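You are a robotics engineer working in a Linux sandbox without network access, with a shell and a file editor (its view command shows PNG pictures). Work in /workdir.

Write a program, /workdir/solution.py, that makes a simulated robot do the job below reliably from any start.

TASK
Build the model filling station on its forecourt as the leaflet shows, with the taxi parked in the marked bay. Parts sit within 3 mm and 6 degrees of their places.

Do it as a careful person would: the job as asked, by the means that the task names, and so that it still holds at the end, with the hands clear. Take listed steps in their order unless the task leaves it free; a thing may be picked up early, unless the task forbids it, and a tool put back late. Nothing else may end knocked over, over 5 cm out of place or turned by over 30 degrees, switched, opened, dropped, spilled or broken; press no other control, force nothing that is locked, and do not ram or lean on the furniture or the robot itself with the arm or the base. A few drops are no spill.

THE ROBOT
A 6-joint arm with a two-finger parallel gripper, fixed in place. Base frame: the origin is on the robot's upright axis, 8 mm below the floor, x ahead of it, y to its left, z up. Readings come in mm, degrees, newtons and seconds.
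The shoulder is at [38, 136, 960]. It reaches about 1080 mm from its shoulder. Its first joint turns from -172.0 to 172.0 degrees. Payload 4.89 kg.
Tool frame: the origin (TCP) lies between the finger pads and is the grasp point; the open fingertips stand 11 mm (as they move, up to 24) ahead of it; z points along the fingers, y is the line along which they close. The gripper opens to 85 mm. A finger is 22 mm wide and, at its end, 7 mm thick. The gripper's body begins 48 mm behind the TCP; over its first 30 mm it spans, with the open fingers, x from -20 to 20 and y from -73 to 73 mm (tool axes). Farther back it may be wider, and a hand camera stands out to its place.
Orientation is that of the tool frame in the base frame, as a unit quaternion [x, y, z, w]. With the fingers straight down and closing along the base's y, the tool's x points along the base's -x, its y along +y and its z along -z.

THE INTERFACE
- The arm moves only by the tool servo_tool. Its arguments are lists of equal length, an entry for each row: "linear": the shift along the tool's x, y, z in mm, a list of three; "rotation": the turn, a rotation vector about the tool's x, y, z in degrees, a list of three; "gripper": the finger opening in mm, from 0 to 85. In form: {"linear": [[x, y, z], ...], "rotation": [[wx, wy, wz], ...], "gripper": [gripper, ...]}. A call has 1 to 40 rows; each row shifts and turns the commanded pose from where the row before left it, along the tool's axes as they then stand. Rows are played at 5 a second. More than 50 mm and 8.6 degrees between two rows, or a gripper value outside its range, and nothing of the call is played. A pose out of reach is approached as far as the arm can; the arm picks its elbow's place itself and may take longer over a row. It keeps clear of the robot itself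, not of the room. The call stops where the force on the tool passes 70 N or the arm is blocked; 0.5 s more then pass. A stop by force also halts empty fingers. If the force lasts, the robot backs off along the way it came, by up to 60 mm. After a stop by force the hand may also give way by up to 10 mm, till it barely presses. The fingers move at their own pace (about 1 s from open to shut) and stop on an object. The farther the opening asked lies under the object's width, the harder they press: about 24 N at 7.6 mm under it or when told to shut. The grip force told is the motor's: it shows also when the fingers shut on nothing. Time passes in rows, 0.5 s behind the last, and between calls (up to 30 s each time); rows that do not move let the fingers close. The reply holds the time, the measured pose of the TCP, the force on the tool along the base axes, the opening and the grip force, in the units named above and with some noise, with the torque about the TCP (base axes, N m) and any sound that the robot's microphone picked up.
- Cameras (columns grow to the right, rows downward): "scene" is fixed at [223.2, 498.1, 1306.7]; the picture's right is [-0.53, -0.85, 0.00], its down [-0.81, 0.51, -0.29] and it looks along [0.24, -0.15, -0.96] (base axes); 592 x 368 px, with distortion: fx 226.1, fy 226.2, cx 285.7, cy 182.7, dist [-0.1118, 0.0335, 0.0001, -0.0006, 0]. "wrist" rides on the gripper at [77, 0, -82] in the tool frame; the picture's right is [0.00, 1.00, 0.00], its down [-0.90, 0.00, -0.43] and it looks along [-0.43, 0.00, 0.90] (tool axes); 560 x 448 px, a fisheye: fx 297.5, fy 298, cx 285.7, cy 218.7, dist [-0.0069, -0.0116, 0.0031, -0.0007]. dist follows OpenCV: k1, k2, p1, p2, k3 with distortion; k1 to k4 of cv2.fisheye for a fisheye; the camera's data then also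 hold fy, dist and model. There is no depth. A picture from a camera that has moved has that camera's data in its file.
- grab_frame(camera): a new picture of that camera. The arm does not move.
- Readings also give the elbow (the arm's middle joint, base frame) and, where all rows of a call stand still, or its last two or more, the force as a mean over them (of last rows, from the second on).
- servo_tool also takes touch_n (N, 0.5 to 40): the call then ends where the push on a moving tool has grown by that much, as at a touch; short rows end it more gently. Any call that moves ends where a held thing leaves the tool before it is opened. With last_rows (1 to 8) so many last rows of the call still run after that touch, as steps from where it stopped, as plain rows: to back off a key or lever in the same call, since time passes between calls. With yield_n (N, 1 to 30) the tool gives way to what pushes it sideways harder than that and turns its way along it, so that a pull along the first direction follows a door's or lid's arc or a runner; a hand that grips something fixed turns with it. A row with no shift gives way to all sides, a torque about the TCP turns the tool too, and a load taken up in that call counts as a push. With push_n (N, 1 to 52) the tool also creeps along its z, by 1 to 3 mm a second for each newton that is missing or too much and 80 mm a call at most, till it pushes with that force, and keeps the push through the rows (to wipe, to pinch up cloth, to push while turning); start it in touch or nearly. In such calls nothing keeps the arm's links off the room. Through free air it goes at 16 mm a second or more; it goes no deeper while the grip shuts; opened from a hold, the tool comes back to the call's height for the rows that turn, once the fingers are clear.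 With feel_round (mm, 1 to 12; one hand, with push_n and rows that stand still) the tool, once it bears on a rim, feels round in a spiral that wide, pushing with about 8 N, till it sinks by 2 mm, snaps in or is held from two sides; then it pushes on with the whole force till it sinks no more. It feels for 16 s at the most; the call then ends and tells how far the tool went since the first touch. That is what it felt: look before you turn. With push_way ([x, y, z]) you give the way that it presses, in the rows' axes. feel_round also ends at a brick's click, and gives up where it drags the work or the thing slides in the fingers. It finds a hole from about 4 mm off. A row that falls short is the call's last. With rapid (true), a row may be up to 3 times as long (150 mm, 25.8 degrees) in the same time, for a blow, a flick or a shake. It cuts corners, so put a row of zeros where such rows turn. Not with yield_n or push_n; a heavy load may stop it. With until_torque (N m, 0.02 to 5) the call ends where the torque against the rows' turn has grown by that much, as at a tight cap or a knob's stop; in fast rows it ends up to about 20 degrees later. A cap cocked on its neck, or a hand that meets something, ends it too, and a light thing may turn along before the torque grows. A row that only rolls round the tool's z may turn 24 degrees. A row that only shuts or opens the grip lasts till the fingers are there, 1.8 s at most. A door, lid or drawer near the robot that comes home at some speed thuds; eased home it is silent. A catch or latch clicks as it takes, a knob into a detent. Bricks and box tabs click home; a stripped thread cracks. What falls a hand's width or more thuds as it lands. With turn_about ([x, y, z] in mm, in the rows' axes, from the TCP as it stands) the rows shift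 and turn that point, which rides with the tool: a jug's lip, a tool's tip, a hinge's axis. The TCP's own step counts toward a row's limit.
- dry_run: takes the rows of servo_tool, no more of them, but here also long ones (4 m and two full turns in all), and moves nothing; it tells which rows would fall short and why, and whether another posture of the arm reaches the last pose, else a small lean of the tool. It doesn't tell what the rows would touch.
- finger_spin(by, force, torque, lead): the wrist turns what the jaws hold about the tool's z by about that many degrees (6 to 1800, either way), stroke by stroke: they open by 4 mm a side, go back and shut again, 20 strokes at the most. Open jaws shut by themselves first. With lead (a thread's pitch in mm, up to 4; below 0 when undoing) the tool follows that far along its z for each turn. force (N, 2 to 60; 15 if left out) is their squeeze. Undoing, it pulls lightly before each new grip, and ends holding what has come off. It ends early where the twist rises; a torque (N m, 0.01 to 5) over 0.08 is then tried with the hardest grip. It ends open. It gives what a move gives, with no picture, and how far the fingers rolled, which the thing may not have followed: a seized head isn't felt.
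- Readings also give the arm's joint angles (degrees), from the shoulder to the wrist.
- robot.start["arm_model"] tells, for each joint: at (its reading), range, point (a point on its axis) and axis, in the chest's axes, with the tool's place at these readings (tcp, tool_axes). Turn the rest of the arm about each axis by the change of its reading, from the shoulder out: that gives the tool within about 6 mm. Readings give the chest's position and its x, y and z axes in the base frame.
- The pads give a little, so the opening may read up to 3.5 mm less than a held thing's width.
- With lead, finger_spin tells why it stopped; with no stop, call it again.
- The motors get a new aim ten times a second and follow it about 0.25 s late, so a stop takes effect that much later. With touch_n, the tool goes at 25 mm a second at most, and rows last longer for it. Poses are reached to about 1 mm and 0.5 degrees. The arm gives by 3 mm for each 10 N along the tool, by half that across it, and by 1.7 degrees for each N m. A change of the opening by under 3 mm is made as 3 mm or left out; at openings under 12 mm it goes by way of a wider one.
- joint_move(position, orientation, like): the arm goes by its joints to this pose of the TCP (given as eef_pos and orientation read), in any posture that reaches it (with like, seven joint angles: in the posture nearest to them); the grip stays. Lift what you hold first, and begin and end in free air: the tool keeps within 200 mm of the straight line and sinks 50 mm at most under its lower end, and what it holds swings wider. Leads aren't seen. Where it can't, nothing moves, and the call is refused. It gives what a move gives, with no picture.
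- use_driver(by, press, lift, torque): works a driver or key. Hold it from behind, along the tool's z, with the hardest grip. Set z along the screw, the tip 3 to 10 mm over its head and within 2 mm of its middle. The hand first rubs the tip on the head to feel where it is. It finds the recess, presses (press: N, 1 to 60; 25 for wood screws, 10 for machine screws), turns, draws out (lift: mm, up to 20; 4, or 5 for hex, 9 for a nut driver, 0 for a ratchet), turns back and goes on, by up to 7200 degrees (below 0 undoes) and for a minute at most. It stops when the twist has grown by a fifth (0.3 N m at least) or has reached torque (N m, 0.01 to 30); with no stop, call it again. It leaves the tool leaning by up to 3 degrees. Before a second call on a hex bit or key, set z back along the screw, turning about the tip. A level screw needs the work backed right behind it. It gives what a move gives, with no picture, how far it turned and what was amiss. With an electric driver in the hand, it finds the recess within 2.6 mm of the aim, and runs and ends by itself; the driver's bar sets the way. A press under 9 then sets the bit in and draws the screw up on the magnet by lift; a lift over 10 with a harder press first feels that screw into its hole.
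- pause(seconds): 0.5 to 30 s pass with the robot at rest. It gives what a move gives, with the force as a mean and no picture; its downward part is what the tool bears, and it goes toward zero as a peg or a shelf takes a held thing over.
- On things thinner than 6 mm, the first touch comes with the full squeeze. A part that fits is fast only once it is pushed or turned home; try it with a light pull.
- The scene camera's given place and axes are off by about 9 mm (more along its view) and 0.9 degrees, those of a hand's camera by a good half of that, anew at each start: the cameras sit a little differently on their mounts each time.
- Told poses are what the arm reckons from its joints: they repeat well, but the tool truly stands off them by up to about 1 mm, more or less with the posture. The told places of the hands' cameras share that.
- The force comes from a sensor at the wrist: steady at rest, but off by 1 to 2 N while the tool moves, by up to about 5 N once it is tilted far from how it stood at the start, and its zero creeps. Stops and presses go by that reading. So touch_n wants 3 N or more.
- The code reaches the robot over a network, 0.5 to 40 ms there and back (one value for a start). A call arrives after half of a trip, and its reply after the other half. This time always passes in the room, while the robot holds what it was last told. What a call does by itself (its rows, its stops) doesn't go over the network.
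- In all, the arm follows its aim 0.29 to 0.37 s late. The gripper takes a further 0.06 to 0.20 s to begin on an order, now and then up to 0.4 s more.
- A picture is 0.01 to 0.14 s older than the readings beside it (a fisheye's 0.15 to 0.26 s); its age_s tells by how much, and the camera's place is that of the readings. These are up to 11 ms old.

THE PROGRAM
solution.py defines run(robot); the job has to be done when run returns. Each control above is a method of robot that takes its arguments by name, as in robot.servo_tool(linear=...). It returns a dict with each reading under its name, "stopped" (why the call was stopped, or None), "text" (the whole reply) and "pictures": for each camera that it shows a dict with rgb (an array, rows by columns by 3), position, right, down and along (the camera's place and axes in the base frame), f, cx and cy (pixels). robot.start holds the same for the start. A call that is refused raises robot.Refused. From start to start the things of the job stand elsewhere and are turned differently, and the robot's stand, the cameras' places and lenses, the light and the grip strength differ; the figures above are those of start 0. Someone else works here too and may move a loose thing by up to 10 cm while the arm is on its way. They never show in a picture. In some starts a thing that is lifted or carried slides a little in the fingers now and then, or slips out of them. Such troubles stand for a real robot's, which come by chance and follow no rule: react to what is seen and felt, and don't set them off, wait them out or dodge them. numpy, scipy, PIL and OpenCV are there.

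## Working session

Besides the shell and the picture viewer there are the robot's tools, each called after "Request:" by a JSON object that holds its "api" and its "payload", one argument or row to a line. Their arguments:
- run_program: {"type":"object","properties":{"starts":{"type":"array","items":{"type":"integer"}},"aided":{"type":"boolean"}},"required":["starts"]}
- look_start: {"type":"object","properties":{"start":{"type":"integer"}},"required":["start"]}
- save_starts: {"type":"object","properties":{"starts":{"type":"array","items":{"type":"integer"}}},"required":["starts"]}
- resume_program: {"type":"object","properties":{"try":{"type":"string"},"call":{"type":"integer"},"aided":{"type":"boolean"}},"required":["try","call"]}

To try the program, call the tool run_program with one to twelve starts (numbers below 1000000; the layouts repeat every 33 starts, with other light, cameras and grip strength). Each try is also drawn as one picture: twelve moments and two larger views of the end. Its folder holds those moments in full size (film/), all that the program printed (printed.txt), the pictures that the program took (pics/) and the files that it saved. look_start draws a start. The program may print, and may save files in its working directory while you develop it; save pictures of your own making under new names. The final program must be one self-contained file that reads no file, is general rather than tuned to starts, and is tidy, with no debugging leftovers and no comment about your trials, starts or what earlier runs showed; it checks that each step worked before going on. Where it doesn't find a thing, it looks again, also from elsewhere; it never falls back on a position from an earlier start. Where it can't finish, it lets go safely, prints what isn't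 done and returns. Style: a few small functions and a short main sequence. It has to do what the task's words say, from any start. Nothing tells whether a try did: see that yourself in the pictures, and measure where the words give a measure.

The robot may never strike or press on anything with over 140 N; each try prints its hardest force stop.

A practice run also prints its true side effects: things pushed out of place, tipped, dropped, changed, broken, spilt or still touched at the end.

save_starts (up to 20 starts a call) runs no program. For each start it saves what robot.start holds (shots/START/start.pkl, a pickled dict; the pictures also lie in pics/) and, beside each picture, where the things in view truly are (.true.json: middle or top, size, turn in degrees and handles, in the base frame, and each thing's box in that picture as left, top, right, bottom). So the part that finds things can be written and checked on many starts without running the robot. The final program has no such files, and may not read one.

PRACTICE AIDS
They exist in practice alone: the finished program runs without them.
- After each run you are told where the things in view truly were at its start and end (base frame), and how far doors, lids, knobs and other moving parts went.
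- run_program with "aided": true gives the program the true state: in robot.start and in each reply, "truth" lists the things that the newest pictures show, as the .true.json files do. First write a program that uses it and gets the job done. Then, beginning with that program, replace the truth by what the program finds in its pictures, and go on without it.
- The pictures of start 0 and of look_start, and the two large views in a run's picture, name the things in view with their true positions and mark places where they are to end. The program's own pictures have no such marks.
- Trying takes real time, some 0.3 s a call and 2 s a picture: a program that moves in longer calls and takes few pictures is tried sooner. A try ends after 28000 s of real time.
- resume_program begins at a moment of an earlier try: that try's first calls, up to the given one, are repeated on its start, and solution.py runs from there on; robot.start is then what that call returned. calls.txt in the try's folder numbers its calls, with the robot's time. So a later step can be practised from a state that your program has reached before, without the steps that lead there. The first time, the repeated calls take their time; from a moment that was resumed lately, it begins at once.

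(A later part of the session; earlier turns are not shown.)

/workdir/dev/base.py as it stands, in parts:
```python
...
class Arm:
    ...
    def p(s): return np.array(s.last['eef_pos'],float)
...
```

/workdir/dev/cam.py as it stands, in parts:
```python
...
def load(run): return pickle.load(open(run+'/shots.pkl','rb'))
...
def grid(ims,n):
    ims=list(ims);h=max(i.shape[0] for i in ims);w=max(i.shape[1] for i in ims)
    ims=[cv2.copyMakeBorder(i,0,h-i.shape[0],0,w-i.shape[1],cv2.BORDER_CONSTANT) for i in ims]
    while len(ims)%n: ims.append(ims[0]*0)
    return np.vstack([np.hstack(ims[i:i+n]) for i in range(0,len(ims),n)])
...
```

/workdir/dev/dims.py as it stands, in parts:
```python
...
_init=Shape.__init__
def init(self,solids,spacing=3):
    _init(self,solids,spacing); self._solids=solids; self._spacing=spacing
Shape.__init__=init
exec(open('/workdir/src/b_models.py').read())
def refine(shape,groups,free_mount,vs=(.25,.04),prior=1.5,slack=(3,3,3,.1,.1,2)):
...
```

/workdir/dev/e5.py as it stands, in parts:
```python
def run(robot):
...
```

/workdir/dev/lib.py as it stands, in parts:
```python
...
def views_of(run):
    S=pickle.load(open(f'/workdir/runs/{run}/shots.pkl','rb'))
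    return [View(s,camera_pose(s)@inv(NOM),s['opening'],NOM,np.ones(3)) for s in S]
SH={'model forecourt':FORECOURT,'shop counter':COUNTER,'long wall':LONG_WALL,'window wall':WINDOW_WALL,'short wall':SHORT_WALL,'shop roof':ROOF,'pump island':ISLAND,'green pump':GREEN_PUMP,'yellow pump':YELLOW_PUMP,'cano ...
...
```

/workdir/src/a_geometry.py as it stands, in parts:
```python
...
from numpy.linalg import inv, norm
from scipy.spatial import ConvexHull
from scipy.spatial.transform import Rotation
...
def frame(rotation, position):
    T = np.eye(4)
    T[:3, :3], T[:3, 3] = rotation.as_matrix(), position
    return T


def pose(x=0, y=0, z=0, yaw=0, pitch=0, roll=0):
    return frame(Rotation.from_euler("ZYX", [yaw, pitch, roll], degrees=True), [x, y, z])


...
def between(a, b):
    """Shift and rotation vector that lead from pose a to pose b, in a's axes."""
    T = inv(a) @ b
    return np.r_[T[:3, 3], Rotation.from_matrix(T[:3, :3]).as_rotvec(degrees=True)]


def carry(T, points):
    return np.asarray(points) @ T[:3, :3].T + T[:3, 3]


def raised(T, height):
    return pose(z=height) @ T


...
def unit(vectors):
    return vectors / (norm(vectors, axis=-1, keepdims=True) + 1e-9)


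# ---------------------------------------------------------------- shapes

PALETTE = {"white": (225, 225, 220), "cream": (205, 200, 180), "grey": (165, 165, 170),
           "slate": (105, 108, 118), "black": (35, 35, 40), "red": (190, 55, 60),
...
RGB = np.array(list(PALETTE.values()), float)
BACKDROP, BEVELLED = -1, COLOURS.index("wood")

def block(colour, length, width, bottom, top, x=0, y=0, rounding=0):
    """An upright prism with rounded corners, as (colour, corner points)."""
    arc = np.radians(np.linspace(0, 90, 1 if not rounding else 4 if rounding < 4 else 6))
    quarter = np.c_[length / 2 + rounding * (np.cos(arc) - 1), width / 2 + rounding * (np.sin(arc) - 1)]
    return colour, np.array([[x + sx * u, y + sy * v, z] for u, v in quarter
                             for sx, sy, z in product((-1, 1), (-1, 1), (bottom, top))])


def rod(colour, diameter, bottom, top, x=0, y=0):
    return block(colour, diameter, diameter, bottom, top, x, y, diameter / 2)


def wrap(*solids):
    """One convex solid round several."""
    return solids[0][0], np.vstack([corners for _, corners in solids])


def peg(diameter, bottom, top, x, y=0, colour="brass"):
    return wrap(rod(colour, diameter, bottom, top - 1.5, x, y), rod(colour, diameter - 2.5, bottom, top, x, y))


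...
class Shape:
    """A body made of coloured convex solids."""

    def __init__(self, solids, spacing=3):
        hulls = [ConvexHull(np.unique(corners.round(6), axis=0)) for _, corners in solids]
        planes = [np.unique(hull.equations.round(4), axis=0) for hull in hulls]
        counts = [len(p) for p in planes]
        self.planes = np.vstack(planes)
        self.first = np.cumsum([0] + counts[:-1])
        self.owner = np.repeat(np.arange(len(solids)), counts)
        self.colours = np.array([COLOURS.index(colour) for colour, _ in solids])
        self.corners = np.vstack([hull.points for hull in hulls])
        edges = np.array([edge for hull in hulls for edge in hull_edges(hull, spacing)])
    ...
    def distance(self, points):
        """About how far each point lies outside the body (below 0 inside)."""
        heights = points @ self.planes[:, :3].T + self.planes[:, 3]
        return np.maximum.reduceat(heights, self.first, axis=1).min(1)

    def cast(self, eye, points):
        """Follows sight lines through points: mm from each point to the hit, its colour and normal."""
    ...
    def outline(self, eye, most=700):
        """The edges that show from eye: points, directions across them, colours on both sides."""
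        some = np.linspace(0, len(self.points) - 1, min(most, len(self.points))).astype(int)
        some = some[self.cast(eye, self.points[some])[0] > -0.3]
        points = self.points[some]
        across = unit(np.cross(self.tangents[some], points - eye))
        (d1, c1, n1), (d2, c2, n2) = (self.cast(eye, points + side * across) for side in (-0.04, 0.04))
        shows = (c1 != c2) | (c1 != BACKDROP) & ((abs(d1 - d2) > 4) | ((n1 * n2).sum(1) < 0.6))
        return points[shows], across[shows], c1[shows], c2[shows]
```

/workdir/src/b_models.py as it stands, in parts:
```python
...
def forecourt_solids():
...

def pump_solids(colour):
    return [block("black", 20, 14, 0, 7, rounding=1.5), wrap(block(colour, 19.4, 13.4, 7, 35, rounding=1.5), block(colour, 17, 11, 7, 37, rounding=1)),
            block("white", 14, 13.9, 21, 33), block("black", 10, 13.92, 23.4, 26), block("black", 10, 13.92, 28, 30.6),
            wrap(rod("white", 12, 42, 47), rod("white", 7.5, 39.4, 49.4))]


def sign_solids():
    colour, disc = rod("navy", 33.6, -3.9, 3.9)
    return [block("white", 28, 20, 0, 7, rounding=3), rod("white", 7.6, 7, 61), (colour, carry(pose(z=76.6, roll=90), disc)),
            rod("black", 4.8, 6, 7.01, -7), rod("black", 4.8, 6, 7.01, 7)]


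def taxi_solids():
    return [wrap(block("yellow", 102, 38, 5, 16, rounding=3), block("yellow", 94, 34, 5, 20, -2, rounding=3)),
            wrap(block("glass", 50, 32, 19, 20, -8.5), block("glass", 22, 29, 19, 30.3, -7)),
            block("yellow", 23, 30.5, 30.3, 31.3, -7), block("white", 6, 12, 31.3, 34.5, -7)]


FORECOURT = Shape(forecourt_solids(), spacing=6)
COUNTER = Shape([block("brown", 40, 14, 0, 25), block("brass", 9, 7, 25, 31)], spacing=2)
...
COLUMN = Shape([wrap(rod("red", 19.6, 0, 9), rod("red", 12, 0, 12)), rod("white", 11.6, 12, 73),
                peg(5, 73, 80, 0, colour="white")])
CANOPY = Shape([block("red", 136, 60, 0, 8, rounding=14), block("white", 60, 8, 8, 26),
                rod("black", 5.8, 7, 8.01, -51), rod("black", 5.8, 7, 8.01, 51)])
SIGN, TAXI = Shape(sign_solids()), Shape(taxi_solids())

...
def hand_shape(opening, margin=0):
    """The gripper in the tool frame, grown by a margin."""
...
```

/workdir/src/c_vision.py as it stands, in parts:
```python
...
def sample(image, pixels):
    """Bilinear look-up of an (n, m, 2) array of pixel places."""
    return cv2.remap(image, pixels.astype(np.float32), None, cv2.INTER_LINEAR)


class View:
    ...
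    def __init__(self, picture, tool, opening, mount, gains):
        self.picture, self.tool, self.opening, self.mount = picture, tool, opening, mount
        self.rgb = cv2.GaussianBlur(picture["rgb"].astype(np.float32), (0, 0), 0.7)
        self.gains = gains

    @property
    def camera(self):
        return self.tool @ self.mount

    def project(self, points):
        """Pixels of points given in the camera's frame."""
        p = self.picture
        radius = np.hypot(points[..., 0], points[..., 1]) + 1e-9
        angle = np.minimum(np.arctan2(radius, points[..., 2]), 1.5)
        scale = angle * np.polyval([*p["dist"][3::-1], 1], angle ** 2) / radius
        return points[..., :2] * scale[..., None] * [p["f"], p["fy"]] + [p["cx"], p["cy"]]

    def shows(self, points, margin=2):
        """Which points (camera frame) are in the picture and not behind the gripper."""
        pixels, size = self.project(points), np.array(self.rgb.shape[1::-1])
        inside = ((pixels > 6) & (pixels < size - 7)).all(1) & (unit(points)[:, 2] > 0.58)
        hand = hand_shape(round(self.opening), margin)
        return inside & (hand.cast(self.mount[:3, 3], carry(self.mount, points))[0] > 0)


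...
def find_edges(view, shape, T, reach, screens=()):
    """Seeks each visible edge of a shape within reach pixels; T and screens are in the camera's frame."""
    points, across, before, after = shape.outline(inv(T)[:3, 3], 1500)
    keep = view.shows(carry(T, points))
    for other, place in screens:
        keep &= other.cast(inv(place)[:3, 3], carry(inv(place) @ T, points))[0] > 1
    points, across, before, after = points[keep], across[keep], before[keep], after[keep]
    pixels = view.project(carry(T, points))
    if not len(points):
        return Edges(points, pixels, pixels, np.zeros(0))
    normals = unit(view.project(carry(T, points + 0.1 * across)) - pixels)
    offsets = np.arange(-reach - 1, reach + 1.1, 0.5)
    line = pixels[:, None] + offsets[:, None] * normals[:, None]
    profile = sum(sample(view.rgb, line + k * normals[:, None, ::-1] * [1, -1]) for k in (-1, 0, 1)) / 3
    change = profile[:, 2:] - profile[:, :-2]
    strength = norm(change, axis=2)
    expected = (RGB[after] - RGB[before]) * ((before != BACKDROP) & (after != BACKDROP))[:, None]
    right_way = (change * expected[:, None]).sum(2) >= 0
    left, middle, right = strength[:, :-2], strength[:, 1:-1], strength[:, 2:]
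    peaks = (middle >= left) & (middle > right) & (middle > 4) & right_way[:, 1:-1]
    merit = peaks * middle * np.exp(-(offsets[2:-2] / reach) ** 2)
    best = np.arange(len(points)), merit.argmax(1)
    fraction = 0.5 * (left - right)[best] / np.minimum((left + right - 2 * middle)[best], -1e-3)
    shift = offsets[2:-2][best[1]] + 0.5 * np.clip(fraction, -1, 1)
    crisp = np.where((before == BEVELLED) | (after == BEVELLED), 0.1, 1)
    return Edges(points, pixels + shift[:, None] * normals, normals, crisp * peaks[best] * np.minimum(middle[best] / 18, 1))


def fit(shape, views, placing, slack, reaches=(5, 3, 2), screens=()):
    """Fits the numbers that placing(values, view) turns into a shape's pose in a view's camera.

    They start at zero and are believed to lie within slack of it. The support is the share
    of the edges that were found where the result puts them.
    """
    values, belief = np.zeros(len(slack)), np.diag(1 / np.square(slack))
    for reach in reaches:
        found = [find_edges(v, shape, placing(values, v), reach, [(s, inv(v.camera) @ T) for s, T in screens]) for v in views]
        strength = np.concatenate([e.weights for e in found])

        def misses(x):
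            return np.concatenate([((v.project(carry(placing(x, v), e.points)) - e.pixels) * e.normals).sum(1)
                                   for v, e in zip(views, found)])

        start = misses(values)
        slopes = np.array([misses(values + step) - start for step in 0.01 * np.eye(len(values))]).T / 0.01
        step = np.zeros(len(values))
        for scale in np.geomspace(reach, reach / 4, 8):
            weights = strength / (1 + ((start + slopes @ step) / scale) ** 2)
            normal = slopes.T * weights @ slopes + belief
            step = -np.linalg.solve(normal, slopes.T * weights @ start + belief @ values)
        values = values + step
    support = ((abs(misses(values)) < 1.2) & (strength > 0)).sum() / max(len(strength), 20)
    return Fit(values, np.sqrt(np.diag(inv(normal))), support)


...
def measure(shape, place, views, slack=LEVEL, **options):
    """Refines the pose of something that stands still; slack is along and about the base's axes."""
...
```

View /workdir/dev/m.png

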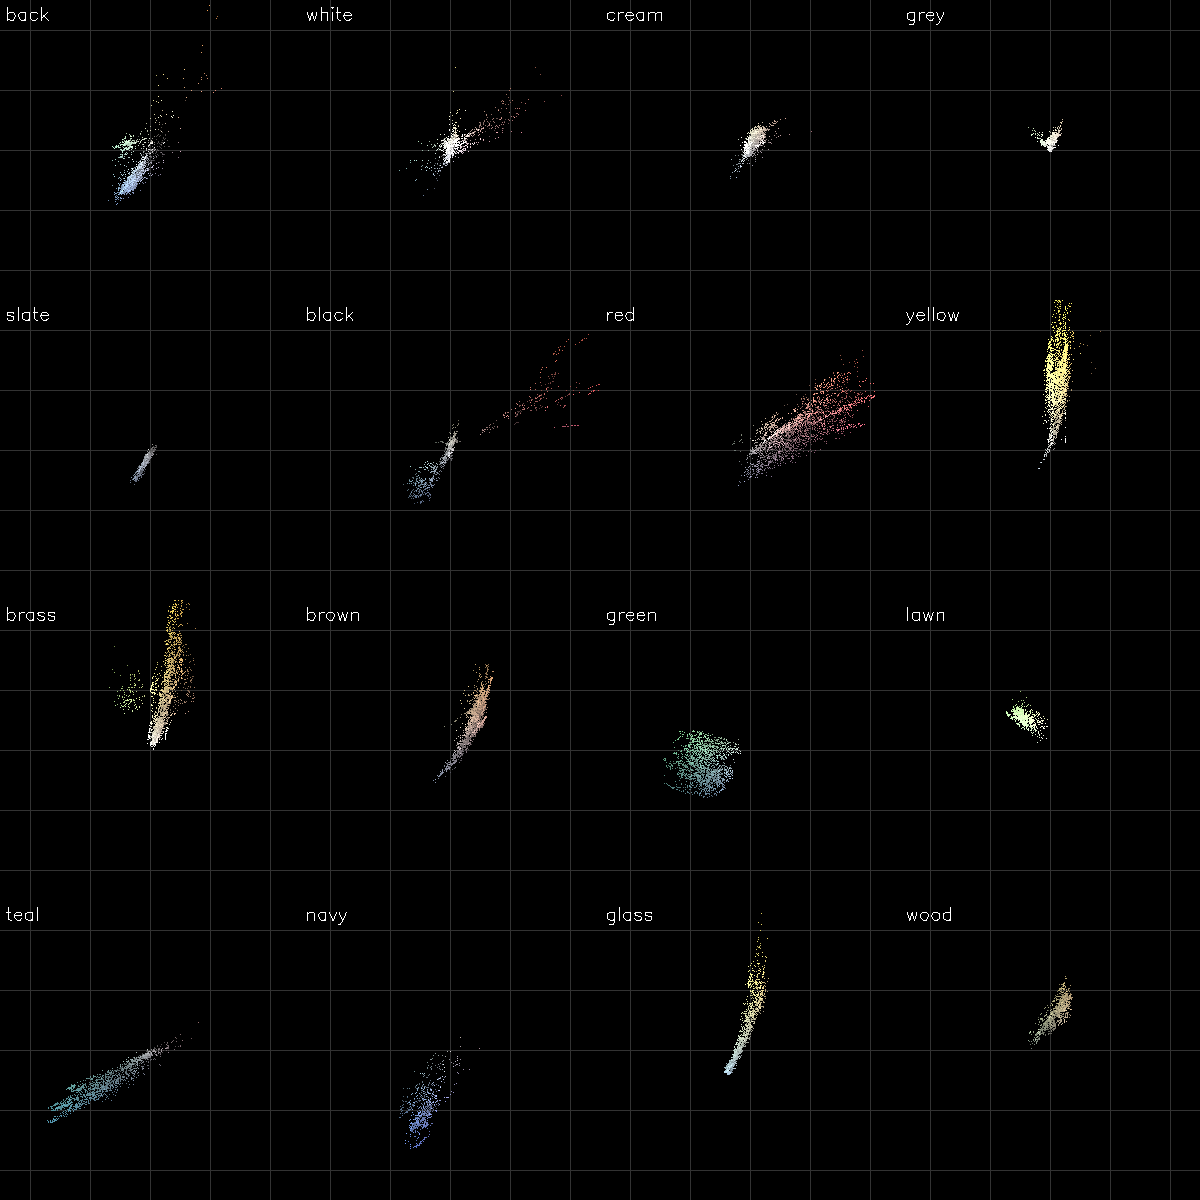

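```bash
cd /workdir; python3 - <<'E'
s=open('src/a_geometry.py').read()
a=s.index('PALETTE = '); b=s.index('BACKDROP, BEV')
s=s[:a]+'''# A typical RGB value, then the ranges of redness, yellowness and brightness (log ratios).
PALETTE = {
    "white": ((225, 225, 220), (-0.05, 0.08), (-0.07, 0.14), (4.7, 6.0)),
    "cream": ((205, 200, 180), (-0.03, 0.10), (-0.03, 0.20), (4.6, 6.0)),
    "grey": ((175, 175, 175), (-0.04, 0.04), (-0.06, 0.06), (4.6, 5.6)),
    "slate": ((105, 108, 118), (-0.06, 0.02), (-0.13, 0.02), (4.2, 5.15)),
    "black": ((35, 35, 40), (-0.30, 0.40), (-0.40, 0.30), (0.0, 4.5)),
    "red": ((190, 55, 60), (0.20, 2.00), (0.00, 0.80), (3.8, 5.5)),
    "yellow": ((225, 210, 100), (-0.03, 0.20), (0.25, 2.00), (4.6, 6.0)),
    "brass": ((150, 125, 55), (0.02, 0.30), (0.15, 1.50), (4.0, 5.5)),
    "brown": ((115, 80, 55), (0.10, 0.36), (0.10, 0.60), (3.8, 5.15)),
    "green": ((35, 105, 70), (-1.00, -0.28), (-0.35, 0.15), (3.8, 5.05)),
    "lawn": ((170, 220, 140), (-0.35, -0.08), (0.17, 0.45), (4.8, 6.0)),
    "teal": ((40, 125, 135), (-1.20, -0.27), (-0.70, -0.10), (3.8, 5.1)),
    "navy": ((45, 65, 135), (-0.50, -0.10), (-1.20, -0.42), (3.8, 5.0)),
    "glass": ((110, 135, 150), (-0.25, 0.02), (-0.30, 0.10), (4.2, 5.3)),
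    "wood": ((190, 165, 110), (0.00, 0.20), (0.15, 0.60), (4.0, 5.5)),
}
COLOURS = list(PALETTE)
RGB = np.array([entry[0] for entry in PALETTE.values()], float)
'''+s[b:]
s+='''
    def stencil(self, eye, most=110):
        """Points over the body and in a ring round it, each with a colour and the weight of seeing it."""
        sight = unit(self.middle - eye)
        sides = np.linalg.svd(self.corners - self.middle - np.outer((self.corners - self.middle) @ sight, sight),
                              full_matrices=False)[2][:2]
        spans = abs((self.corners - self.middle) @ sides.T).max(0) * 1.15 + 5
        pitch = np.sqrt(spans.prod() / 120)
        u, v = np.meshgrid(*(np.arange(-span, span, pitch) for span in spans))
        points = self.middle + np.c_[u.ravel(), v.ravel()] @ sides
        depth, colours, _ = self.cast(eye, points)
        on = colours != BACKDROP
        gap, nearest = distance_transform_edt(~on.reshape(u.shape), return_indices=True)
        nearest = np.ravel_multi_index(nearest, u.shape).ravel()
        points, colours = points + unit(points - eye) * depth[nearest, None], colours[nearest]
        inner, ring = thinned(np.flatnonzero(on), most), thinned(np.flatnonzero((gap > 1) & (gap < 2.1)), most // 2)
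        weights = np.bincount(colours[inner])[colours[inner]] ** -0.4
        chosen = np.r_[inner, ring]
        return points[chosen], colours[chosen], np.r_[weights / weights.sum(), np.full(len(ring), -0.6 / len(ring))]

    def resting(self, pitch, roll):
        """The pose in which the body comes to rest on z = 0, middle over the origin, after a tumble."""
        turn = pose(pitch=pitch, roll=roll) @ pose(*-self.middle)
        faces = ConvexHull(carry(turn, self.corners)).equations
        face = faces[(faces[:, 2] / faces[:, 3]).argmax()]
        return frame(Rotation.align_vectors([[0, 0, -1]], [face[:3]])[0], [0, 0, -face[3]]) @ turn
'''
s=s.replace('from scipy.spatial import ConvexHull','from scipy.ndimage import distance_transform_edt\nfrom scipy.spatial import ConvexHull')
s=s.replace('''

# ---------------------------------------------------------------- shapes''','''

def thinned(items, most):
    return items[np.linspace(0, len(items) - 1, min(most, len(items))).astype(int)]


# ---------------------------------------------------------------- shapes''')
s=s.replace("some = np.linspace(0, len(self.points) - 1, min(most, len(self.points))).astype(int)","some = thinned(np.arange(len(self.points)), most)")
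open('src/a_geometry.py','w').write(s)
s=open('src/c_vision.py').read()
s=s.replace('''        self.gains = gains
''','''        self.gains, self.maps = gains, {}
''')
s=s.replace('''    def shows(self, points, margin=2):
        """Which points (camera frame) are in the picture and not behind the gripper."""
        pixels, size = self.project(points), np.array(self.rgb.shape[1::-1])
        inside = ((pixels > 6) & (pixels < size - 7)).all(1) & (unit(points)[:, 2] > 0.58)
        hand = hand_shape(round(self.opening), margin)
        return inside & (hand.cast(self.mount[:3, 3], carry(self.mount, points))[0] > 0)
''','''    def shows(self, points, screens=()):
        """Which points (camera frame) are in the picture, hidden by neither the gripper nor a screen."""
        pixels, size = self.project(points), np.array(self.rgb.shape[1::-1])
        seen = ((pixels > 6) & (pixels < size - 7)).all(1) & (unit(points)[:, 2] > 0.58)
        for shape, place in [(hand_shape(round(self.opening), 1.5), self.tool), *screens]:
            T = inv(place) @ self.camera
            passing = seen & (norm(np.cross(unit(points), carry(inv(T), shape.middle)), axis=1) < shape.radius)
            seen[passing] = shape.cast(T[:3, 3], carry(T, points[passing]))[0] > 0
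        return seen

    def likeness(self, colour):
        """For each pixel, from 0 to 1, how well it fits one of the palette's colours."""
        if colour not in self.maps:
            r, g, b = np.log(self.rgb * self.gains + 20).transpose(2, 0, 1)
            ranges = zip((r - g, (r + g) / 2 - b, (r + g + b) / 3), PALETTE[COLOURS[colour]][1:], (0.05, 0.07, 0.2))
            excess = sum(((x - np.clip(x, *limits)) / soft) ** 2 for x, limits, soft in ranges)
            self.maps[colour] = cv2.GaussianBlur(np.exp(-excess).astype(np.float32), (0, 0), 0.7)
        return self.maps[colour]
''')
s=s.replace('''T and screens are in the camera's frame."""''','''T is its pose in the camera's frame."""''')
s=s.replace('''    keep = view.shows(carry(T, points))
    for other, place in screens:
        keep &= other.cast(inv(place)[:3, 3], carry(inv(place) @ T, points))[0] > 1
''','''    keep = view.shows(carry(T, points), screens)
''')
s=s.replace("[(s, inv(v.camera) @ T) for s, T in screens]) for v in views]","screens) for v in views]")
s+='''

# ---------------------------------------------------------------- searching by colour

UPRIGHT = [(0, 0)]
TUMBLED = [(0, 90), (0, -90), (90, 0), (0, 180)]


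def colour_match(view, shape, place, shifts=np.zeros((1, 3)), screens=()):
    """How well a view's colours fit a shape at each shift from place, and the share of it in sight."""
    points, colours, weights = shape.stencil((inv(place) @ view.camera)[:3, 3])
    points = carry(inv(view.camera) @ place, points)
    weights = weights * view.shows(points, screens)
    pixels = view.project(points + (shifts @ view.camera[:3, :3])[:, None])
    total = sum(sample(view.likeness(c), pixels[:, colours == c]) @ weights[colours == c] for c in set(colours))
    share = weights[weights > 0].sum()
    return total / max(share, 0.7), share


def quality(shape, place, views, screens=()):
    """How surely a shape stands at place, by colours and edges together; None if no view shows it."""
    marks = []
    for view in views:
        match, share = colour_match(view, shape, place, screens=screens)
        if share > 0.45:
            T = inv(view.camera) @ place
            edges = find_edges(view, shape, T, 3, screens)
            hits = edges.weights * (norm(view.project(carry(T, edges.points)) - edges.pixels, axis=1) < 1.3)
            marks.append((match[0] * max(share, 0.7) / share * (hits > 0).sum() / max(len(hits), 1), share / norm(T[:3, 3]) ** 2))
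    return np.average([m for m, _ in marks], weights=[w for _, w in marks]) if marks else None


def candidates(view, shape, spots, tumble, screens, most=3):
    """The best few poses of a shape that rests over one of the spots, by one view's colours."""
    rest = shape.resting(*tumble)
    middles = carry(inv(view.camera), spots + carry(rest, shape.middle))
    seen = view.shows(middles)
    if not seen.any():
        return []
    spots, pixels = spots[seen], view.project(middles[seen]).round().astype(int)
    at, own = (pixels[:, 1], pixels[:, 0]), set(shape.colours)
    span = int(2 * shape.radius * view.picture["f"] / np.percentile(norm(middles[seen], axis=1), 20))
    main = np.bincount(shape.stencil(carry(inv(rest), [100, 200, 300]))[1]).argmax()
    covered = cv2.dilate(np.max([view.likeness(c) for c in own - {COLOURS.index("glass")}], axis=0), np.ones((5, 5)))
    nearby = [cv2.dilate(view.likeness(c), np.ones((span, span)))[at] > 0.5 for c in (main, shape.colours[0])]
    spots = spots[(covered[at] > 0.5) & np.all(nearby, axis=0)]
    tiles, scored = np.floor(spots / [70, 70, 10]), []
    for tile, yaw in product(np.unique(tiles, axis=0), np.arange(0, shape.period, np.clip(500 // shape.radius, 6, 15))):
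        group = spots[(tiles == tile).all(1)]
        scores, _ = colour_match(view, shape, pose(*group.mean(0), yaw) @ rest, group - group.mean(0))
        scored += [(scores[i], pose(*group[i], yaw) @ rest) for i in np.argsort(-scores)[:1]]
    best = []
    for score, place in sorted(scored, key=lambda entry: -entry[0]):
        if score > 0.25 and len(best) < most and not overlaps(shape, place, screens):
            if all(abs(between(other, place)).max() > 20 for other in best):
                best.append(place)
    return best


def overlaps(shape, place, others):
    """Whether a shape at place would stand in the same room as one of the others."""
    points = carry(place, (thinned(shape.points, 40) + shape.middle) / 2)
    return any((other.distance(carry(inv(T), points)) < 3).mean() > 0.3 for other, T in others)


def search(shape, views, spots, tumbles=UPRIGHT, screens=()):
    """The surest pose of a shape over the spots, with its quality."""
    found = [(0, None)]
    for view, tumble in product(views, tumbles):
        for place in candidates(view, shape, spots, tumble, screens):
            place, _ = measure(shape, place, views, [8, 8, 3, 0.01, 0.01, 10], screens=screens)
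            found.append((quality(shape, place, views, screens) or 0, place))
    return max(found, key=lambda entry: entry[0])


def area(place, xs, ys, step=3):
    return carry(place, [[x, y, 0] for x in np.arange(*xs, step) for y in np.arange(*ys, step)])
'''
open('src/c_vision.py','w').write(s)
s=open('src/a_geometry.py').read()
s=s.replace('''    """A body made of coloured convex solids."""

    def __init__(self, solids, spacing=3):
''','''    """A body made of coloured convex solids, which looks the same after a turn by period degrees."""

    def __init__(self, solids, spacing=3, period=180):
        self.period = period
''')
open('src/a_geometry.py','w').write(s)
s=open('src/b_models.py').read()
s=s.replace('Shape(forecourt_solids(), spacing=6)','Shape(forecourt_solids(), spacing=6, period=360)').replace('Shape(taxi_solids())','Shape(taxi_solids(), period=360)').replace('peg(5, 73, 80, 0, colour="white")])','peg(5, 73, 80, 0, colour="white")], period=15)')
s=s.replace('''    return [block("white", 28, 20, 0, 7, rounding=3), rod("white", 7.6, 7, 61), (colour, carry(pose(z=76.6, roll=90), disc)),''','''    return [(colour, carry(pose(z=76.6, roll=90), disc)), block("white", 28, 20, 0, 7, rounding=3), rod("white", 7.6, 7, 61),''')
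open('src/b_models.py','w').write(s)
s=open('src/c_vision.py').read()
s=s.replace("np.arange(0, shape.period, np.clip","np.arange(0, 360 if any(tumble) else shape.period, np.clip")
open('src/c_vision.py','w').write(s)
E
cd dev; sed -i 's/def init(self,solids,spacing=3):/def init(self,solids,spacing=3,period=180):/' dims.py; cat > t5.py <<'E'
from lib import *
cal=pickle.load(open('cal.pkl','rb')); POS=pickle.load(open('pos.pkl','rb'))
for s,(things,gains) in POS.items():
    m,c=cal[s]; V=views_of(f'007_start{s}')
    t=time.time(); q,P=search(FORECOURT,V[:1],area(pose(620,600,745),(-300,300),(-300,300),10)); print(s,'court',round(q,2),between(c,P)[[0,1,2,5]],round(time.time()-t,1),end=' | ')
    for v in V: v.mount=m; v.gains=gains; v.maps={}
    t=time.time(); scr=[]
    for side,vs,names in [((150,500),V[6:8],['shop roof','model taxi','window wall','long wall','short wall','short wall','shop counter']),((-500,-150),V[8:10],['forecourt canopy','pump island','pole sign','canopy column','canopy column','green pump','yellow pump'])]:
        sp=area(raised(c,2),side,(-350,150))
        for n in names:
            q,P=search(SH[n],vs,sp,screens=scr)
            if P is None: print(n,'NONE',end=' '); continue
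            scr.append((SH[n],P)); e=min((between(T,P) for k,T in things if k==n),key=lambda e:norm(e[:3])); per=SH[n].period; ya=abs((e[5]+per/2)%per-per/2)
            print(n.split()[-1][:4],round(q,2),*(['BAD',e[[0,1,2]],round(ya)] if norm(e[:3])>2 or (ya>3 and per>20) else []),end=' ')
    print('t',round(time.time()-t,1))
    if len(sys.argv)>1: print('   false:',[(n.split()[-1][:4],round(float(search(SH[n],vs,area(raised(c,2),side,(-350,150)),screens=scr)[0]),2)) for side,vs in [((-500,-150),V[8:10]) if s%2 else ((150,500),V[6:8])] for n in list(SH)[1:]])
E
python3 t5.py
```

```text
1 court 0.75 [-1.08 -2.48 -2.67  0.89] 11.2 | roof 0.75 taxi 0.58 wall 0.76 wall 0.88 wall 0.76 wall 0.7 coun 0.7 cano 0.72 isla 0.9 sign 0.61 colu 0.84 colu 0.8 pump 0.48 BAD [ 0.44  0.6  -2.12] 0 pump 0.56 t 41.7
2 court 0.76 [-2.2  -3.84  5.83 -0.14] 10.7 | roof 0.75 taxi 0.56 wall 0.73 wall 0.83 wall 0.7 wall 0.62 coun 0.72 cano 0.67 isla 0.88 sign 0.71 colu 0.88 colu 0.8 pump 0.52 pump 0.57 t 41.8
3 court 0.49 [ 9.33  2.73 13.   -0.19] 11.3 | roof 0.68 taxi 0.59 wall 0.77 wall 0.81 wall 0.66 wall 0.64 coun 0.67 cano 0.69 isla 0.89 sign 0.79 colu 0.86 colu 0.86 pump 0.45 pump 0.28 BAD [ 82.95 -77.65  -1.72] 8 t 43.5
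5 court 0.41 [16.68 -3.29 -0.13  0.31] 10.7 | roof 0.73 taxi 0.61 wall 0.77 wall 0.88 wall 0.71 wall 0.69 coun 0.74 cano 0.69 isla 0.88 sign 0.61 colu 0.84 colu 0.84 pump 0.4 pump 0.28 BAD [140.73 -51.62  -2.54] 11 t 36.6
6 court 0.13 [122.25 401.49  -0.25  45.28] 10.6 | roof 0.75 taxi 0.54 wall 0.74 wall 0.84 wall 0.7 wall 0.68 coun 0.68 cano 0.72 isla 0.87 sign 0.68 colu 0.85 colu 0.82 pump 0.5 pump 0.56 t 37.4
8 court 0.73 [ 3.03 -1.99 -4.22 -0.21] 9.5 | roof 0.66 taxi 0.63 wall 0.73 wall 0.78 wall 0.6 wall 0.59 coun 0.78 cano 0.62 isla 0.88 sign 0.61 colu 0.81 colu 0.81 pump 0.44 pump 0.21 BAD [ 85.27 -87.94  -1.76] 9 t 39.7
9 court 0.77 [-3.42 -0.5   8.34 -0.2 ] 10.8 | roof 0.75 taxi 0.59 wall 0.72 wall 0.85 wall 0.73 wall 0.49 BAD [-4.01 -0.3   1.07] 1 coun 0.74 cano 0.53 isla 0.87 sign 0.7 colu 0.8 colu 0.74 pump 0.44 BAD [ 0.22  0.89 -2.35] 1 pump 0.5 t 36.8
12 court 0.63 [ 1.36 -1.53  7.91 -0.53] 8.5 | roof 0.76 taxi 0.61 wall 0.73 wall 0.74 wall 0.72 wall 0.68 coun 0.76 cano 0.67 isla 0.76 sign 0.55 colu 0.82 colu 0.81 pump 0.1 BAD [36.45 68.95 -1.5 ] 55 pump 0.15 BAD [ 74.34 104.95  -7.47] 0 t 35.1
14 court 0.32 [-34.94   0.92  -1.66   0.14] 10.1 | roof 0.78 taxi 0.62 wall 0.5 wall 0.75 wall 0.72 wall 0.62 coun 0.83 cano 0.71 isla 0.89 sign 0.73 colu 0.82 colu 0.79 pump 0.45 pump 0.52 t 31.9
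```

```bash
cd /workdir; python3 - <<'E'
s=open('src/b_models.py').read()
a=s.index('def pump_solids'); b=s.index('def sign_solids')
s=s[:a]+'''def pump_solids(colour):
    return [wrap(block(colour, 19.4, 13.4, 7, 35, rounding=1.5), block(colour, 17, 11, 7, 37, rounding=1.5)),
            block("black", 19.6, 13.6, 0, 7), block("white", 14, 13.9, 21, 33),
            block("black", 10, 13.92, 23.4, 26), block("black", 10, 13.92, 28, 30.6),
            wrap(rod("white", 12, 42, 47), rod("white", 8, 39.4, 49.4))]


'''+s[b:]
open('src/b_models.py','w').write(s)
s=open('src/c_vision.py').read()
s=s.replace('''    main = np.bincount(shape.stencil(carry(inv(rest), [100, 200, 300]))[1]).argmax()
''','')
s=s.replace('''    covered = cv2.dilate(np.max([view.likeness(c) for c in own - {COLOURS.index("glass")}], axis=0), np.ones((5, 5)))
    nearby = [cv2.dilate(view.likeness(c), np.ones((span, span)))[at] > 0.5 for c in (main, shape.colours[0])]
    spots = spots[(covered[at] > 0.5) & np.all(nearby, axis=0)]
''','''    covered = cv2.dilate(np.max([view.likeness(c) for c in own], axis=0), np.ones((3, 3)))
    nearby = [cv2.dilate(view.likeness(c), np.ones((span, span)))[at] > 0.6 for c in shape.colours[:1]]
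    spots = spots[(covered[at] > 0.5) & np.all(nearby, axis=0)]
''')
s=s.replace('''        p = self.picture
        radius = np.hypot(points[..., 0], points[..., 1]) + 1e-9
        angle = np.minimum(np.arctan2(radius, points[..., 2]), 1.5)
        scale = angle * np.polyval([*p["dist"][3::-1], 1], angle ** 2) / radius
        return points[..., :2] * scale[..., None] * [p["f"], p["fy"]] + [p["cx"], p["cy"]]
''','''        p, (x, y, z) = self.picture, np.moveaxis(points, -1, 0)
        k1, k2, k3, k4 = map(float, p["dist"][:4])
        radius = np.sqrt(x * x + y * y + 1e-9)
        angle = np.minimum(np.arctan2(radius, z), 1.5)
        square = angle * angle
        scale = angle * (1 + square * (k1 + square * (k2 + square * (k3 + square * k4)))) / radius
        return np.stack([x * scale * p["f"] + p["cx"], y * scale * p["fy"] + p["cy"]], -1)
''')
s=s.replace("pixels = view.project(points + (shifts @ view.camera[:3, :3])[:, None])","pixels = view.project(np.float32(points) + np.float32(shifts @ view.camera[:3, :3])[:, None])")
open('src/c_vision.py','w').write(s)
E
cd dev; cat > t6.py <<'E'
from lib import *
import cProfile,pstats
cal=pickle.load(open('cal.pkl','rb')); POS=pickle.load(open('pos.pkl','rb'))
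s=12;things,gains=POS[s];m,c=cal[s]; V=views_of(f'007_start{s}')
for v in V: v.mount=m; v.gains=gains; v.maps={}
def f():
    scr=[]
    for side,vs,names in [((150,500),V[6:8],['shop roof','model taxi','window wall','long wall','short wall','short wall','shop counter']),((-500,-150),V[8:10],['forecourt canopy','pump island','pole sign','canopy column','canopy column','green pump','yellow pump'])]:
        sp=area(raised(c,2),side,(-350,150))
        for n in names:
            t=time.time();q,P=search(SH[n],vs,sp,screens=scr); scr.append((SH[n],P)); print(n,round(q,2),round(time.time()-t,1),len(SH[n].planes),len(SH[n].points))
cProfile.run('f()','p.out');pstats.Stats('p.out').sort_stats('cumtime').print_stats(16)
E
python3 t6.py | cut -c1-130 | grep -v '^$'
```

```text
shop roof 0.76 3.5 18 616
model taxi 0.61 9.9 56 596
window wall 0.73 2.6 30 734
long wall 0.74 2.3 18 660
short wall 0.71 1.7 18 460
short wall 0.68 1.8 18 460
shop counter 0.76 0.9 12 200
forecourt canopy 0.67 3.8 60 440
pump island 0.76 4.2 210 704
pole sign 0.55 1.7 82 493
canopy column 0.82 0.5 90 672
canopy column 0.81 0.5 90 672
green pump 0.35 0.9 120 734
yellow pump 0.46 1.6 120 734
Mon Jan  4 00:54:50 2027    p.out
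         13284166 function calls (13284150 primitive calls) in 35.851 seconds
   Ordered by: cumulative time
   List reduced from 275 to 16 due to restriction <16>
   ncalls  tottime  percall  cumtime  percall filename:lineno(function)
        1    0.000    0.000   35.851   35.851 {built-in method builtins.exec}
        1    0.000    0.000   35.851   35.851 <string>:1(<module>)
        1    0.000    0.000   35.851   35.851 /workdir/dev/t6.py:6(f)
       14    0.005    0.000   35.834    2.560 /workdir/src/c_vision.py:203(search)
       28    0.865    0.031   33.201    1.186 /workdir/src/c_vision.py:171(candidates)
    16786    3.759    0.000   29.545    0.002 /workdir/src/c_vision.py:147(colour_match)
    16786    1.207    0.000   10.670    0.001 /workdir/src/a_geometry.py:167(stencil)
    41468    4.099    0.000    8.454    0.000 /workdir/src/a_geometry.py:144(cast)
17410/17394    0.076    0.000    6.676    0.000 {built-in method builtins.sum}
    59668    2.767    0.000    6.484    0.000 /workdir/src/c_vision.py:153(<genexpr>)
    17463    0.544    0.000    6.367    0.000 /workdir/src/c_vision.py:41(shows)
    44658    0.039    0.000    3.713    0.000 /workdir/src/c_vision.py:14(sample)
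    39359    2.662    0.000    3.594    0.000 /workdir/src/c_vision.py:31(project)
    44658    3.566    0.000    3.566    0.000 {remap}
   384433    2.877    0.000    2.877    0.000 {method 'reduce' of 'numpy.ufunc' objects}
    84271    2.452    0.000    2.452    0.000 {method 'reduceat' of 'numpy.ufunc' objects}
```

```bash
cd /workdir; python3 - <<'E'
s=open('src/c_vision.py').read()
a=s.index('def candidates'); b=s.index('def overlaps')
s=s[:a]+'''def likely_spots(view, shape, spots, rest):
    """The spots where the view shows one of the shape's colours, with its first colour close by."""
    middles = carry(inv(view.camera), spots + carry(rest, shape.middle))
    seen = view.shows(middles)
    if not seen.any():
        return spots[seen]
    at = tuple(view.project(middles[seen]).round().astype(int).T[::-1])
    span = int(2 * shape.radius * view.picture["f"] / np.percentile(norm(middles[seen], axis=1), 20))
    covered = cv2.dilate(np.max([view.likeness(c) for c in set(shape.colours)], axis=0), np.ones((5, 5)))
    nearby = cv2.dilate(view.likeness(shape.colours[0]), np.ones((span, span)))
    return spots[seen][(covered[at] > 0.5) & (nearby[at] > 0.6)]


def candidates(view, shape, spots, tumble, screens):
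    """The best few poses of a shape that rests over one of the spots, by one view's colours."""
    rest, period = shape.resting(*tumble), 360 if any(tumble) else shape.period
    spots = likely_spots(view, shape, spots, rest)

    def scores(group, yaws):
        return np.array([colour_match(view, shape, pose(*group.mean(0), yaw) @ rest, group - group.mean(0))[0]
                         for yaw in yaws])

    rough, tiles = np.zeros(len(spots)), np.floor(spots[:, :2] / 80)
    for tile in np.unique(tiles, axis=0):
        inside = (tiles == tile).all(1)
        rough[inside] = scores(spots[inside], range(0, period, 45)).max(0)
    for other, place in screens:
        rough[other.distance(carry(inv(place), spots + carry(rest, shape.middle))) < 6] = 0
    found, yaws = [], np.arange(0, period, np.clip(450 // shape.radius, 6, 15))
    while len(found) < 6 and rough.max(initial=0) > 0.15:
        away = norm(spots - spots[rough.argmax()], axis=1)
        group = spots[away < 10 + shape.radius / 3]
        fine = scores(group, yaws)
        turn, spot = np.unravel_index(fine.argmax(), fine.shape)
        found.append((fine.max(), pose(*group[spot], yaws[turn]) @ rest))
        rough[away < 10 + shape.radius / 3] = 0
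    found.sort(key=lambda entry: -entry[0])
    return [place for score, place in found if score > 0.25 and not overlaps(shape, place, screens)][:3]


'''+s[b:]
s+='''

def spot_forecourt(view, centre, half=400, step=4):
    """A rough pose of the forecourt, by matching its plan to the view laid flat round centre."""
    def plan(size):
        u, v = np.meshgrid(*[np.arange(-size, size + 1, step)] * 2)
        return np.stack([u, v, np.full(u.shape, DECK)], -1)

    def tones(rgb):
        r, g, b = np.log(np.float32(rgb) + 20).transpose(2, 0, 1)
        return np.dstack([r - g, g - b, (r + g + b) / 8])

    flat = tones(sample(view.rgb, view.project(carry(inv(view.camera), plan(half) + centre))))
    colours = FORECOURT.cast(np.array([0, 0, 1e5]), plan(188).reshape(-1, 3))[1].reshape(plan(188).shape[:2])
    drawing, found = tones(np.vstack([RGB, MAT])[colours]), []
    for yaw in range(0, 360, 4):
        turned = rotate(drawing, -yaw, reshape=False, order=1, mode="nearest")
        _, score, _, corner = cv2.minMaxLoc(cv2.matchTemplate(flat, turned, cv2.TM_CCOEFF_NORMED))
        found.append((score, *(np.array(corner) * step + 188 - half + centre[:2]), centre[2], yaw))
    return pose(*max(found)[1:])


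def white_balance(view, court):
    """Channel gains that make the forecourt's asphalt grey."""
    pixels = view.project(carry(inv(view.camera), area(raised(court, DECK), (-130, 0), (-70, 30), 10)))
    asphalt = np.median(sample(view.rgb, pixels[None])[0], axis=0)
    return asphalt.mean() / asphalt
'''
open('src/c_vision.py','w').write(s)
s=open('src/a_geometry.py').read()
s=s.replace('import distance_transform_edt','import distance_transform_edt, rotate').replace('BACKDROP, BEV','MAT = (110, 155, 130)\nBACKDROP, BEV')
open('src/a_geometry.py','w').write(s)
s=open('dev/t5.py').read()
s=s.replace("q,P=search(FORECOURT,V[:1],area(pose(620,600,745),(-300,300),(-300,300),10));","P=spot_forecourt(V[0],np.array([620,600,745])); P,q=measure(FORECOURT,P,V[:1],[20,20,20,.01,.01,5],reaches=(10,6,4,2));")
open('dev/t5.py','w').write(s)
E
cd dev; python3 t5.py 1 | sed "s/[(),']//g"
```

```text
1 court 0.93 [-1.06 -2.42 -2.75  0.89] 0.6 | roof 0.75 taxi 0.58 wall 0.76 wall 0.88 wall 0.76 wall 0.7 coun 0.69 cano 0.72 isla 0.9 sign 0.61 colu 0.84 colu 0.79 pump 0.24 BAD [-1.28  1.83 -2.26] 41 pump 0.52 BAD [-0.59  0.91 -2.83] 7 t 14.5
   false: [coun 0.42 wall 0.4 wall 0.43 wall 0.42 roof 0.19 isla 0.23 pump 0.09 pump 0.34 colu 0.17 cano 0.1 sign 0.42 taxi 0.11]
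2 court 0.95 [-2.22 -4.06  6.13 -0.13] 0.6 | roof 0.75 taxi 0.58 wall 0.73 wall 0.83 wall 0.69 wall 0.62 coun 0.72 cano 0.67 isla 0.88 sign 0.7 colu 0.88 colu 0.81 pump 0.49 pump 0.54 t 13.8
   false: [coun 0.33 wall 0.27 wall 0.13 wall 0.24 roof 0.16 isla 0.0 pump 0.18 pump 0.3 colu 0.11 cano 0.06 sign 0.05 taxi 0.06]
3 court 0.93 [ 6.59  5.75  9.53 -0.22] 0.5 | roof 0.69 taxi 0.59 wall 0.76 wall 0.81 wall 0.66 wall 0.64 coun 0.67 cano 0.69 isla 0.89 sign 0.79 colu 0.87 colu 0.86 pump 0.42 BAD [ 0.33  0.52 -2.05] 0 pump 0.48 BAD [-0.9   1.18 -3.62] 1 t 13.7
   false: [coun 0.4 wall 0.5 wall 0.53 wall 0.52 roof 0.14 isla 0.18 pump 0.1 pump 0.32 colu 0.18 cano 0.12 sign 0.0 taxi 0.1]
5 court 0.93 [ 2.37 -2.63 -1.03  0.25] 0.5 | roof 0.73 taxi 0.62 wall 0.77 wall 0.88 wall 0.72 wall 0.69 coun 0.75 cano 0.69 isla 0.88 sign 0.66 BAD [-0.49  1.55 -1.03] 7 colu 0.85 colu 0.84 pump 0.31 BAD [ 0.57  0.86 -3.19] 30 pump 0.42 BAD [ 0.19 -0.06  0.39] 3 t 13.0
   false: [coun 0.28 wall 0.46 wall 0.46 wall 0.58 roof 0.05 isla 0.17 pump 0.09 pump 0.3 colu 0.19 cano 0.23 sign 0.08 taxi 0.11]
6 court 0.91 [ 6.89 -0.42  4.51 -0.27] 0.6 | roof 0.75 taxi 0.53 wall 0.74 wall 0.84 wall 0.7 wall 0.69 coun 0.68 cano 0.72 isla 0.87 sign 0.69 colu 0.85 colu 0.81 pump 0.5 pump 0.54 t 13.3
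   false: [coun 0.26 wall 0.22 wall 0.22 wall 0.2 roof 0.19 isla 0.25 pump 0.0 pump 0.23 colu 0.1 cano 0.13 sign 0.11 taxi 0.07]
8 court 0.93 [ 2.93 -1.46 -4.91 -0.18] 0.5 | roof 0.66 taxi 0.63 wall 0.72 wall 0.78 wall 0.6 wall 0.33 BAD [-160.26   24.47    2.69] 88 coun 0.78 cano 0.62 isla 0.88 sign 0.61 colu 0.82 colu 0.82 pump 0.44 pump 0.48 t 15.5
   false: [coun 0.2 wall 0.21 wall 0.23 wall 0.6 roof 0.11 isla 0.27 pump 0.33 pump 0.16 colu 0.21 cano 0.11 sign 0.11 taxi 0.1]
9 court 0.93 [-3.43 -0.48  8.32 -0.2 ] 0.6 | roof 0.75 taxi 0.58 wall 0.72 wall 0.85 wall 0.73 wall 0.6 coun 0.72 cano 0.54 isla 0.87 sign 0.7 colu 0.8 colu 0.74 pump 0.43 BAD [ 0.1   0.61 -1.93] 0 pump 0.49 t 15.0
   false: [coun 0.37 wall 0.12 wall 0.09 wall 0.14 roof 0.12 isla 0.05 pump 0.07 pump 0.27 colu 0.22 cano 0.23 sign 0.63 taxi 0.2]
12 court 0.93 [ 1.41 -1.86  8.21 -0.59] 0.5 | roof 0.76 taxi 0.61 wall 0.73 wall 0.74 wall 0.72 wall 0.68 coun 0.76 cano 0.69 isla 0.76 sign 0.54 colu 0.83 colu 0.82 pump 0.27 BAD [-0.18  2.28 -4.25] 30 pump 0.46 BAD [-0.5  0.5 -2.4] 0 t 13.3
   false: [coun 0.47 wall 0.22 wall 0.19 wall 0.14 roof 0.16 isla 0.29 pump 0.16 pump 0.31 colu 0.21 cano 0.04 sign 0.17 taxi 0.12]
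14 court 0.94 [-6.45  2.2  -3.29  0.25] 0.6 | roof 0.8 taxi 0.62 wall 0.5 wall 0.75 wall 0.71 wall 0.62 coun 0.82 cano 0.71 isla 0.89 sign 0.72 colu 0.84 colu 0.8 pump 0.43 pump 0.52 t 12.5
   false: [coun 0.4 wall 0.22 wall 0.21 wall 0.26 roof 0.21 isla 0.31 pump 0.0 pump 0.26 colu 0.2 cano 0.17 sign 0.19 taxi 0.17]
```

```bash
cd /workdir/dev; cat > t7.py <<'E'
from lib import *
cal=pickle.load(open('cal.pkl','rb'));m,c=cal[0]
V=views_of('005_start0')
ims=[]
for i in (36,37,38,40):
    v=V[i];v.mount=m;k=5
    y=(np.arange(160*k)+.5)/k-80; z=(np.arange(100*k)+.5)/k-70
    X=np.stack(np.broadcast_arrays(11.,y[None,:],z[:,None]),-1)
    im=cv2.remap(v.picture['rgb'][:,:,::-1].copy(),v.project(carry(inv(m),X)).astype(np.float32),None,cv2.INTER_CUBIC)
    im=(255*(im/255)**.55).astype(np.uint8)
    X[...,0]=0; ins=(hand_shape(round(v.opening)).distance(X.reshape(-1,3))<0).reshape(X.shape[:2]).astype(np.uint8)
    cv2.drawContours(im,cv2.findContours(ins,cv2.RETR_LIST,1)[0],-1,(0,0,255))
    for t in range(0,800,50): cv2.line(im,(t,490),(t,500),(255,0,0));cv2.line(im,(0,t),(8,t),(255,0,0))
    ims.append(im)
cv2.imwrite('m.png',grid(ims,2))
E
python3 t7.py
```

```text
(no output)
```

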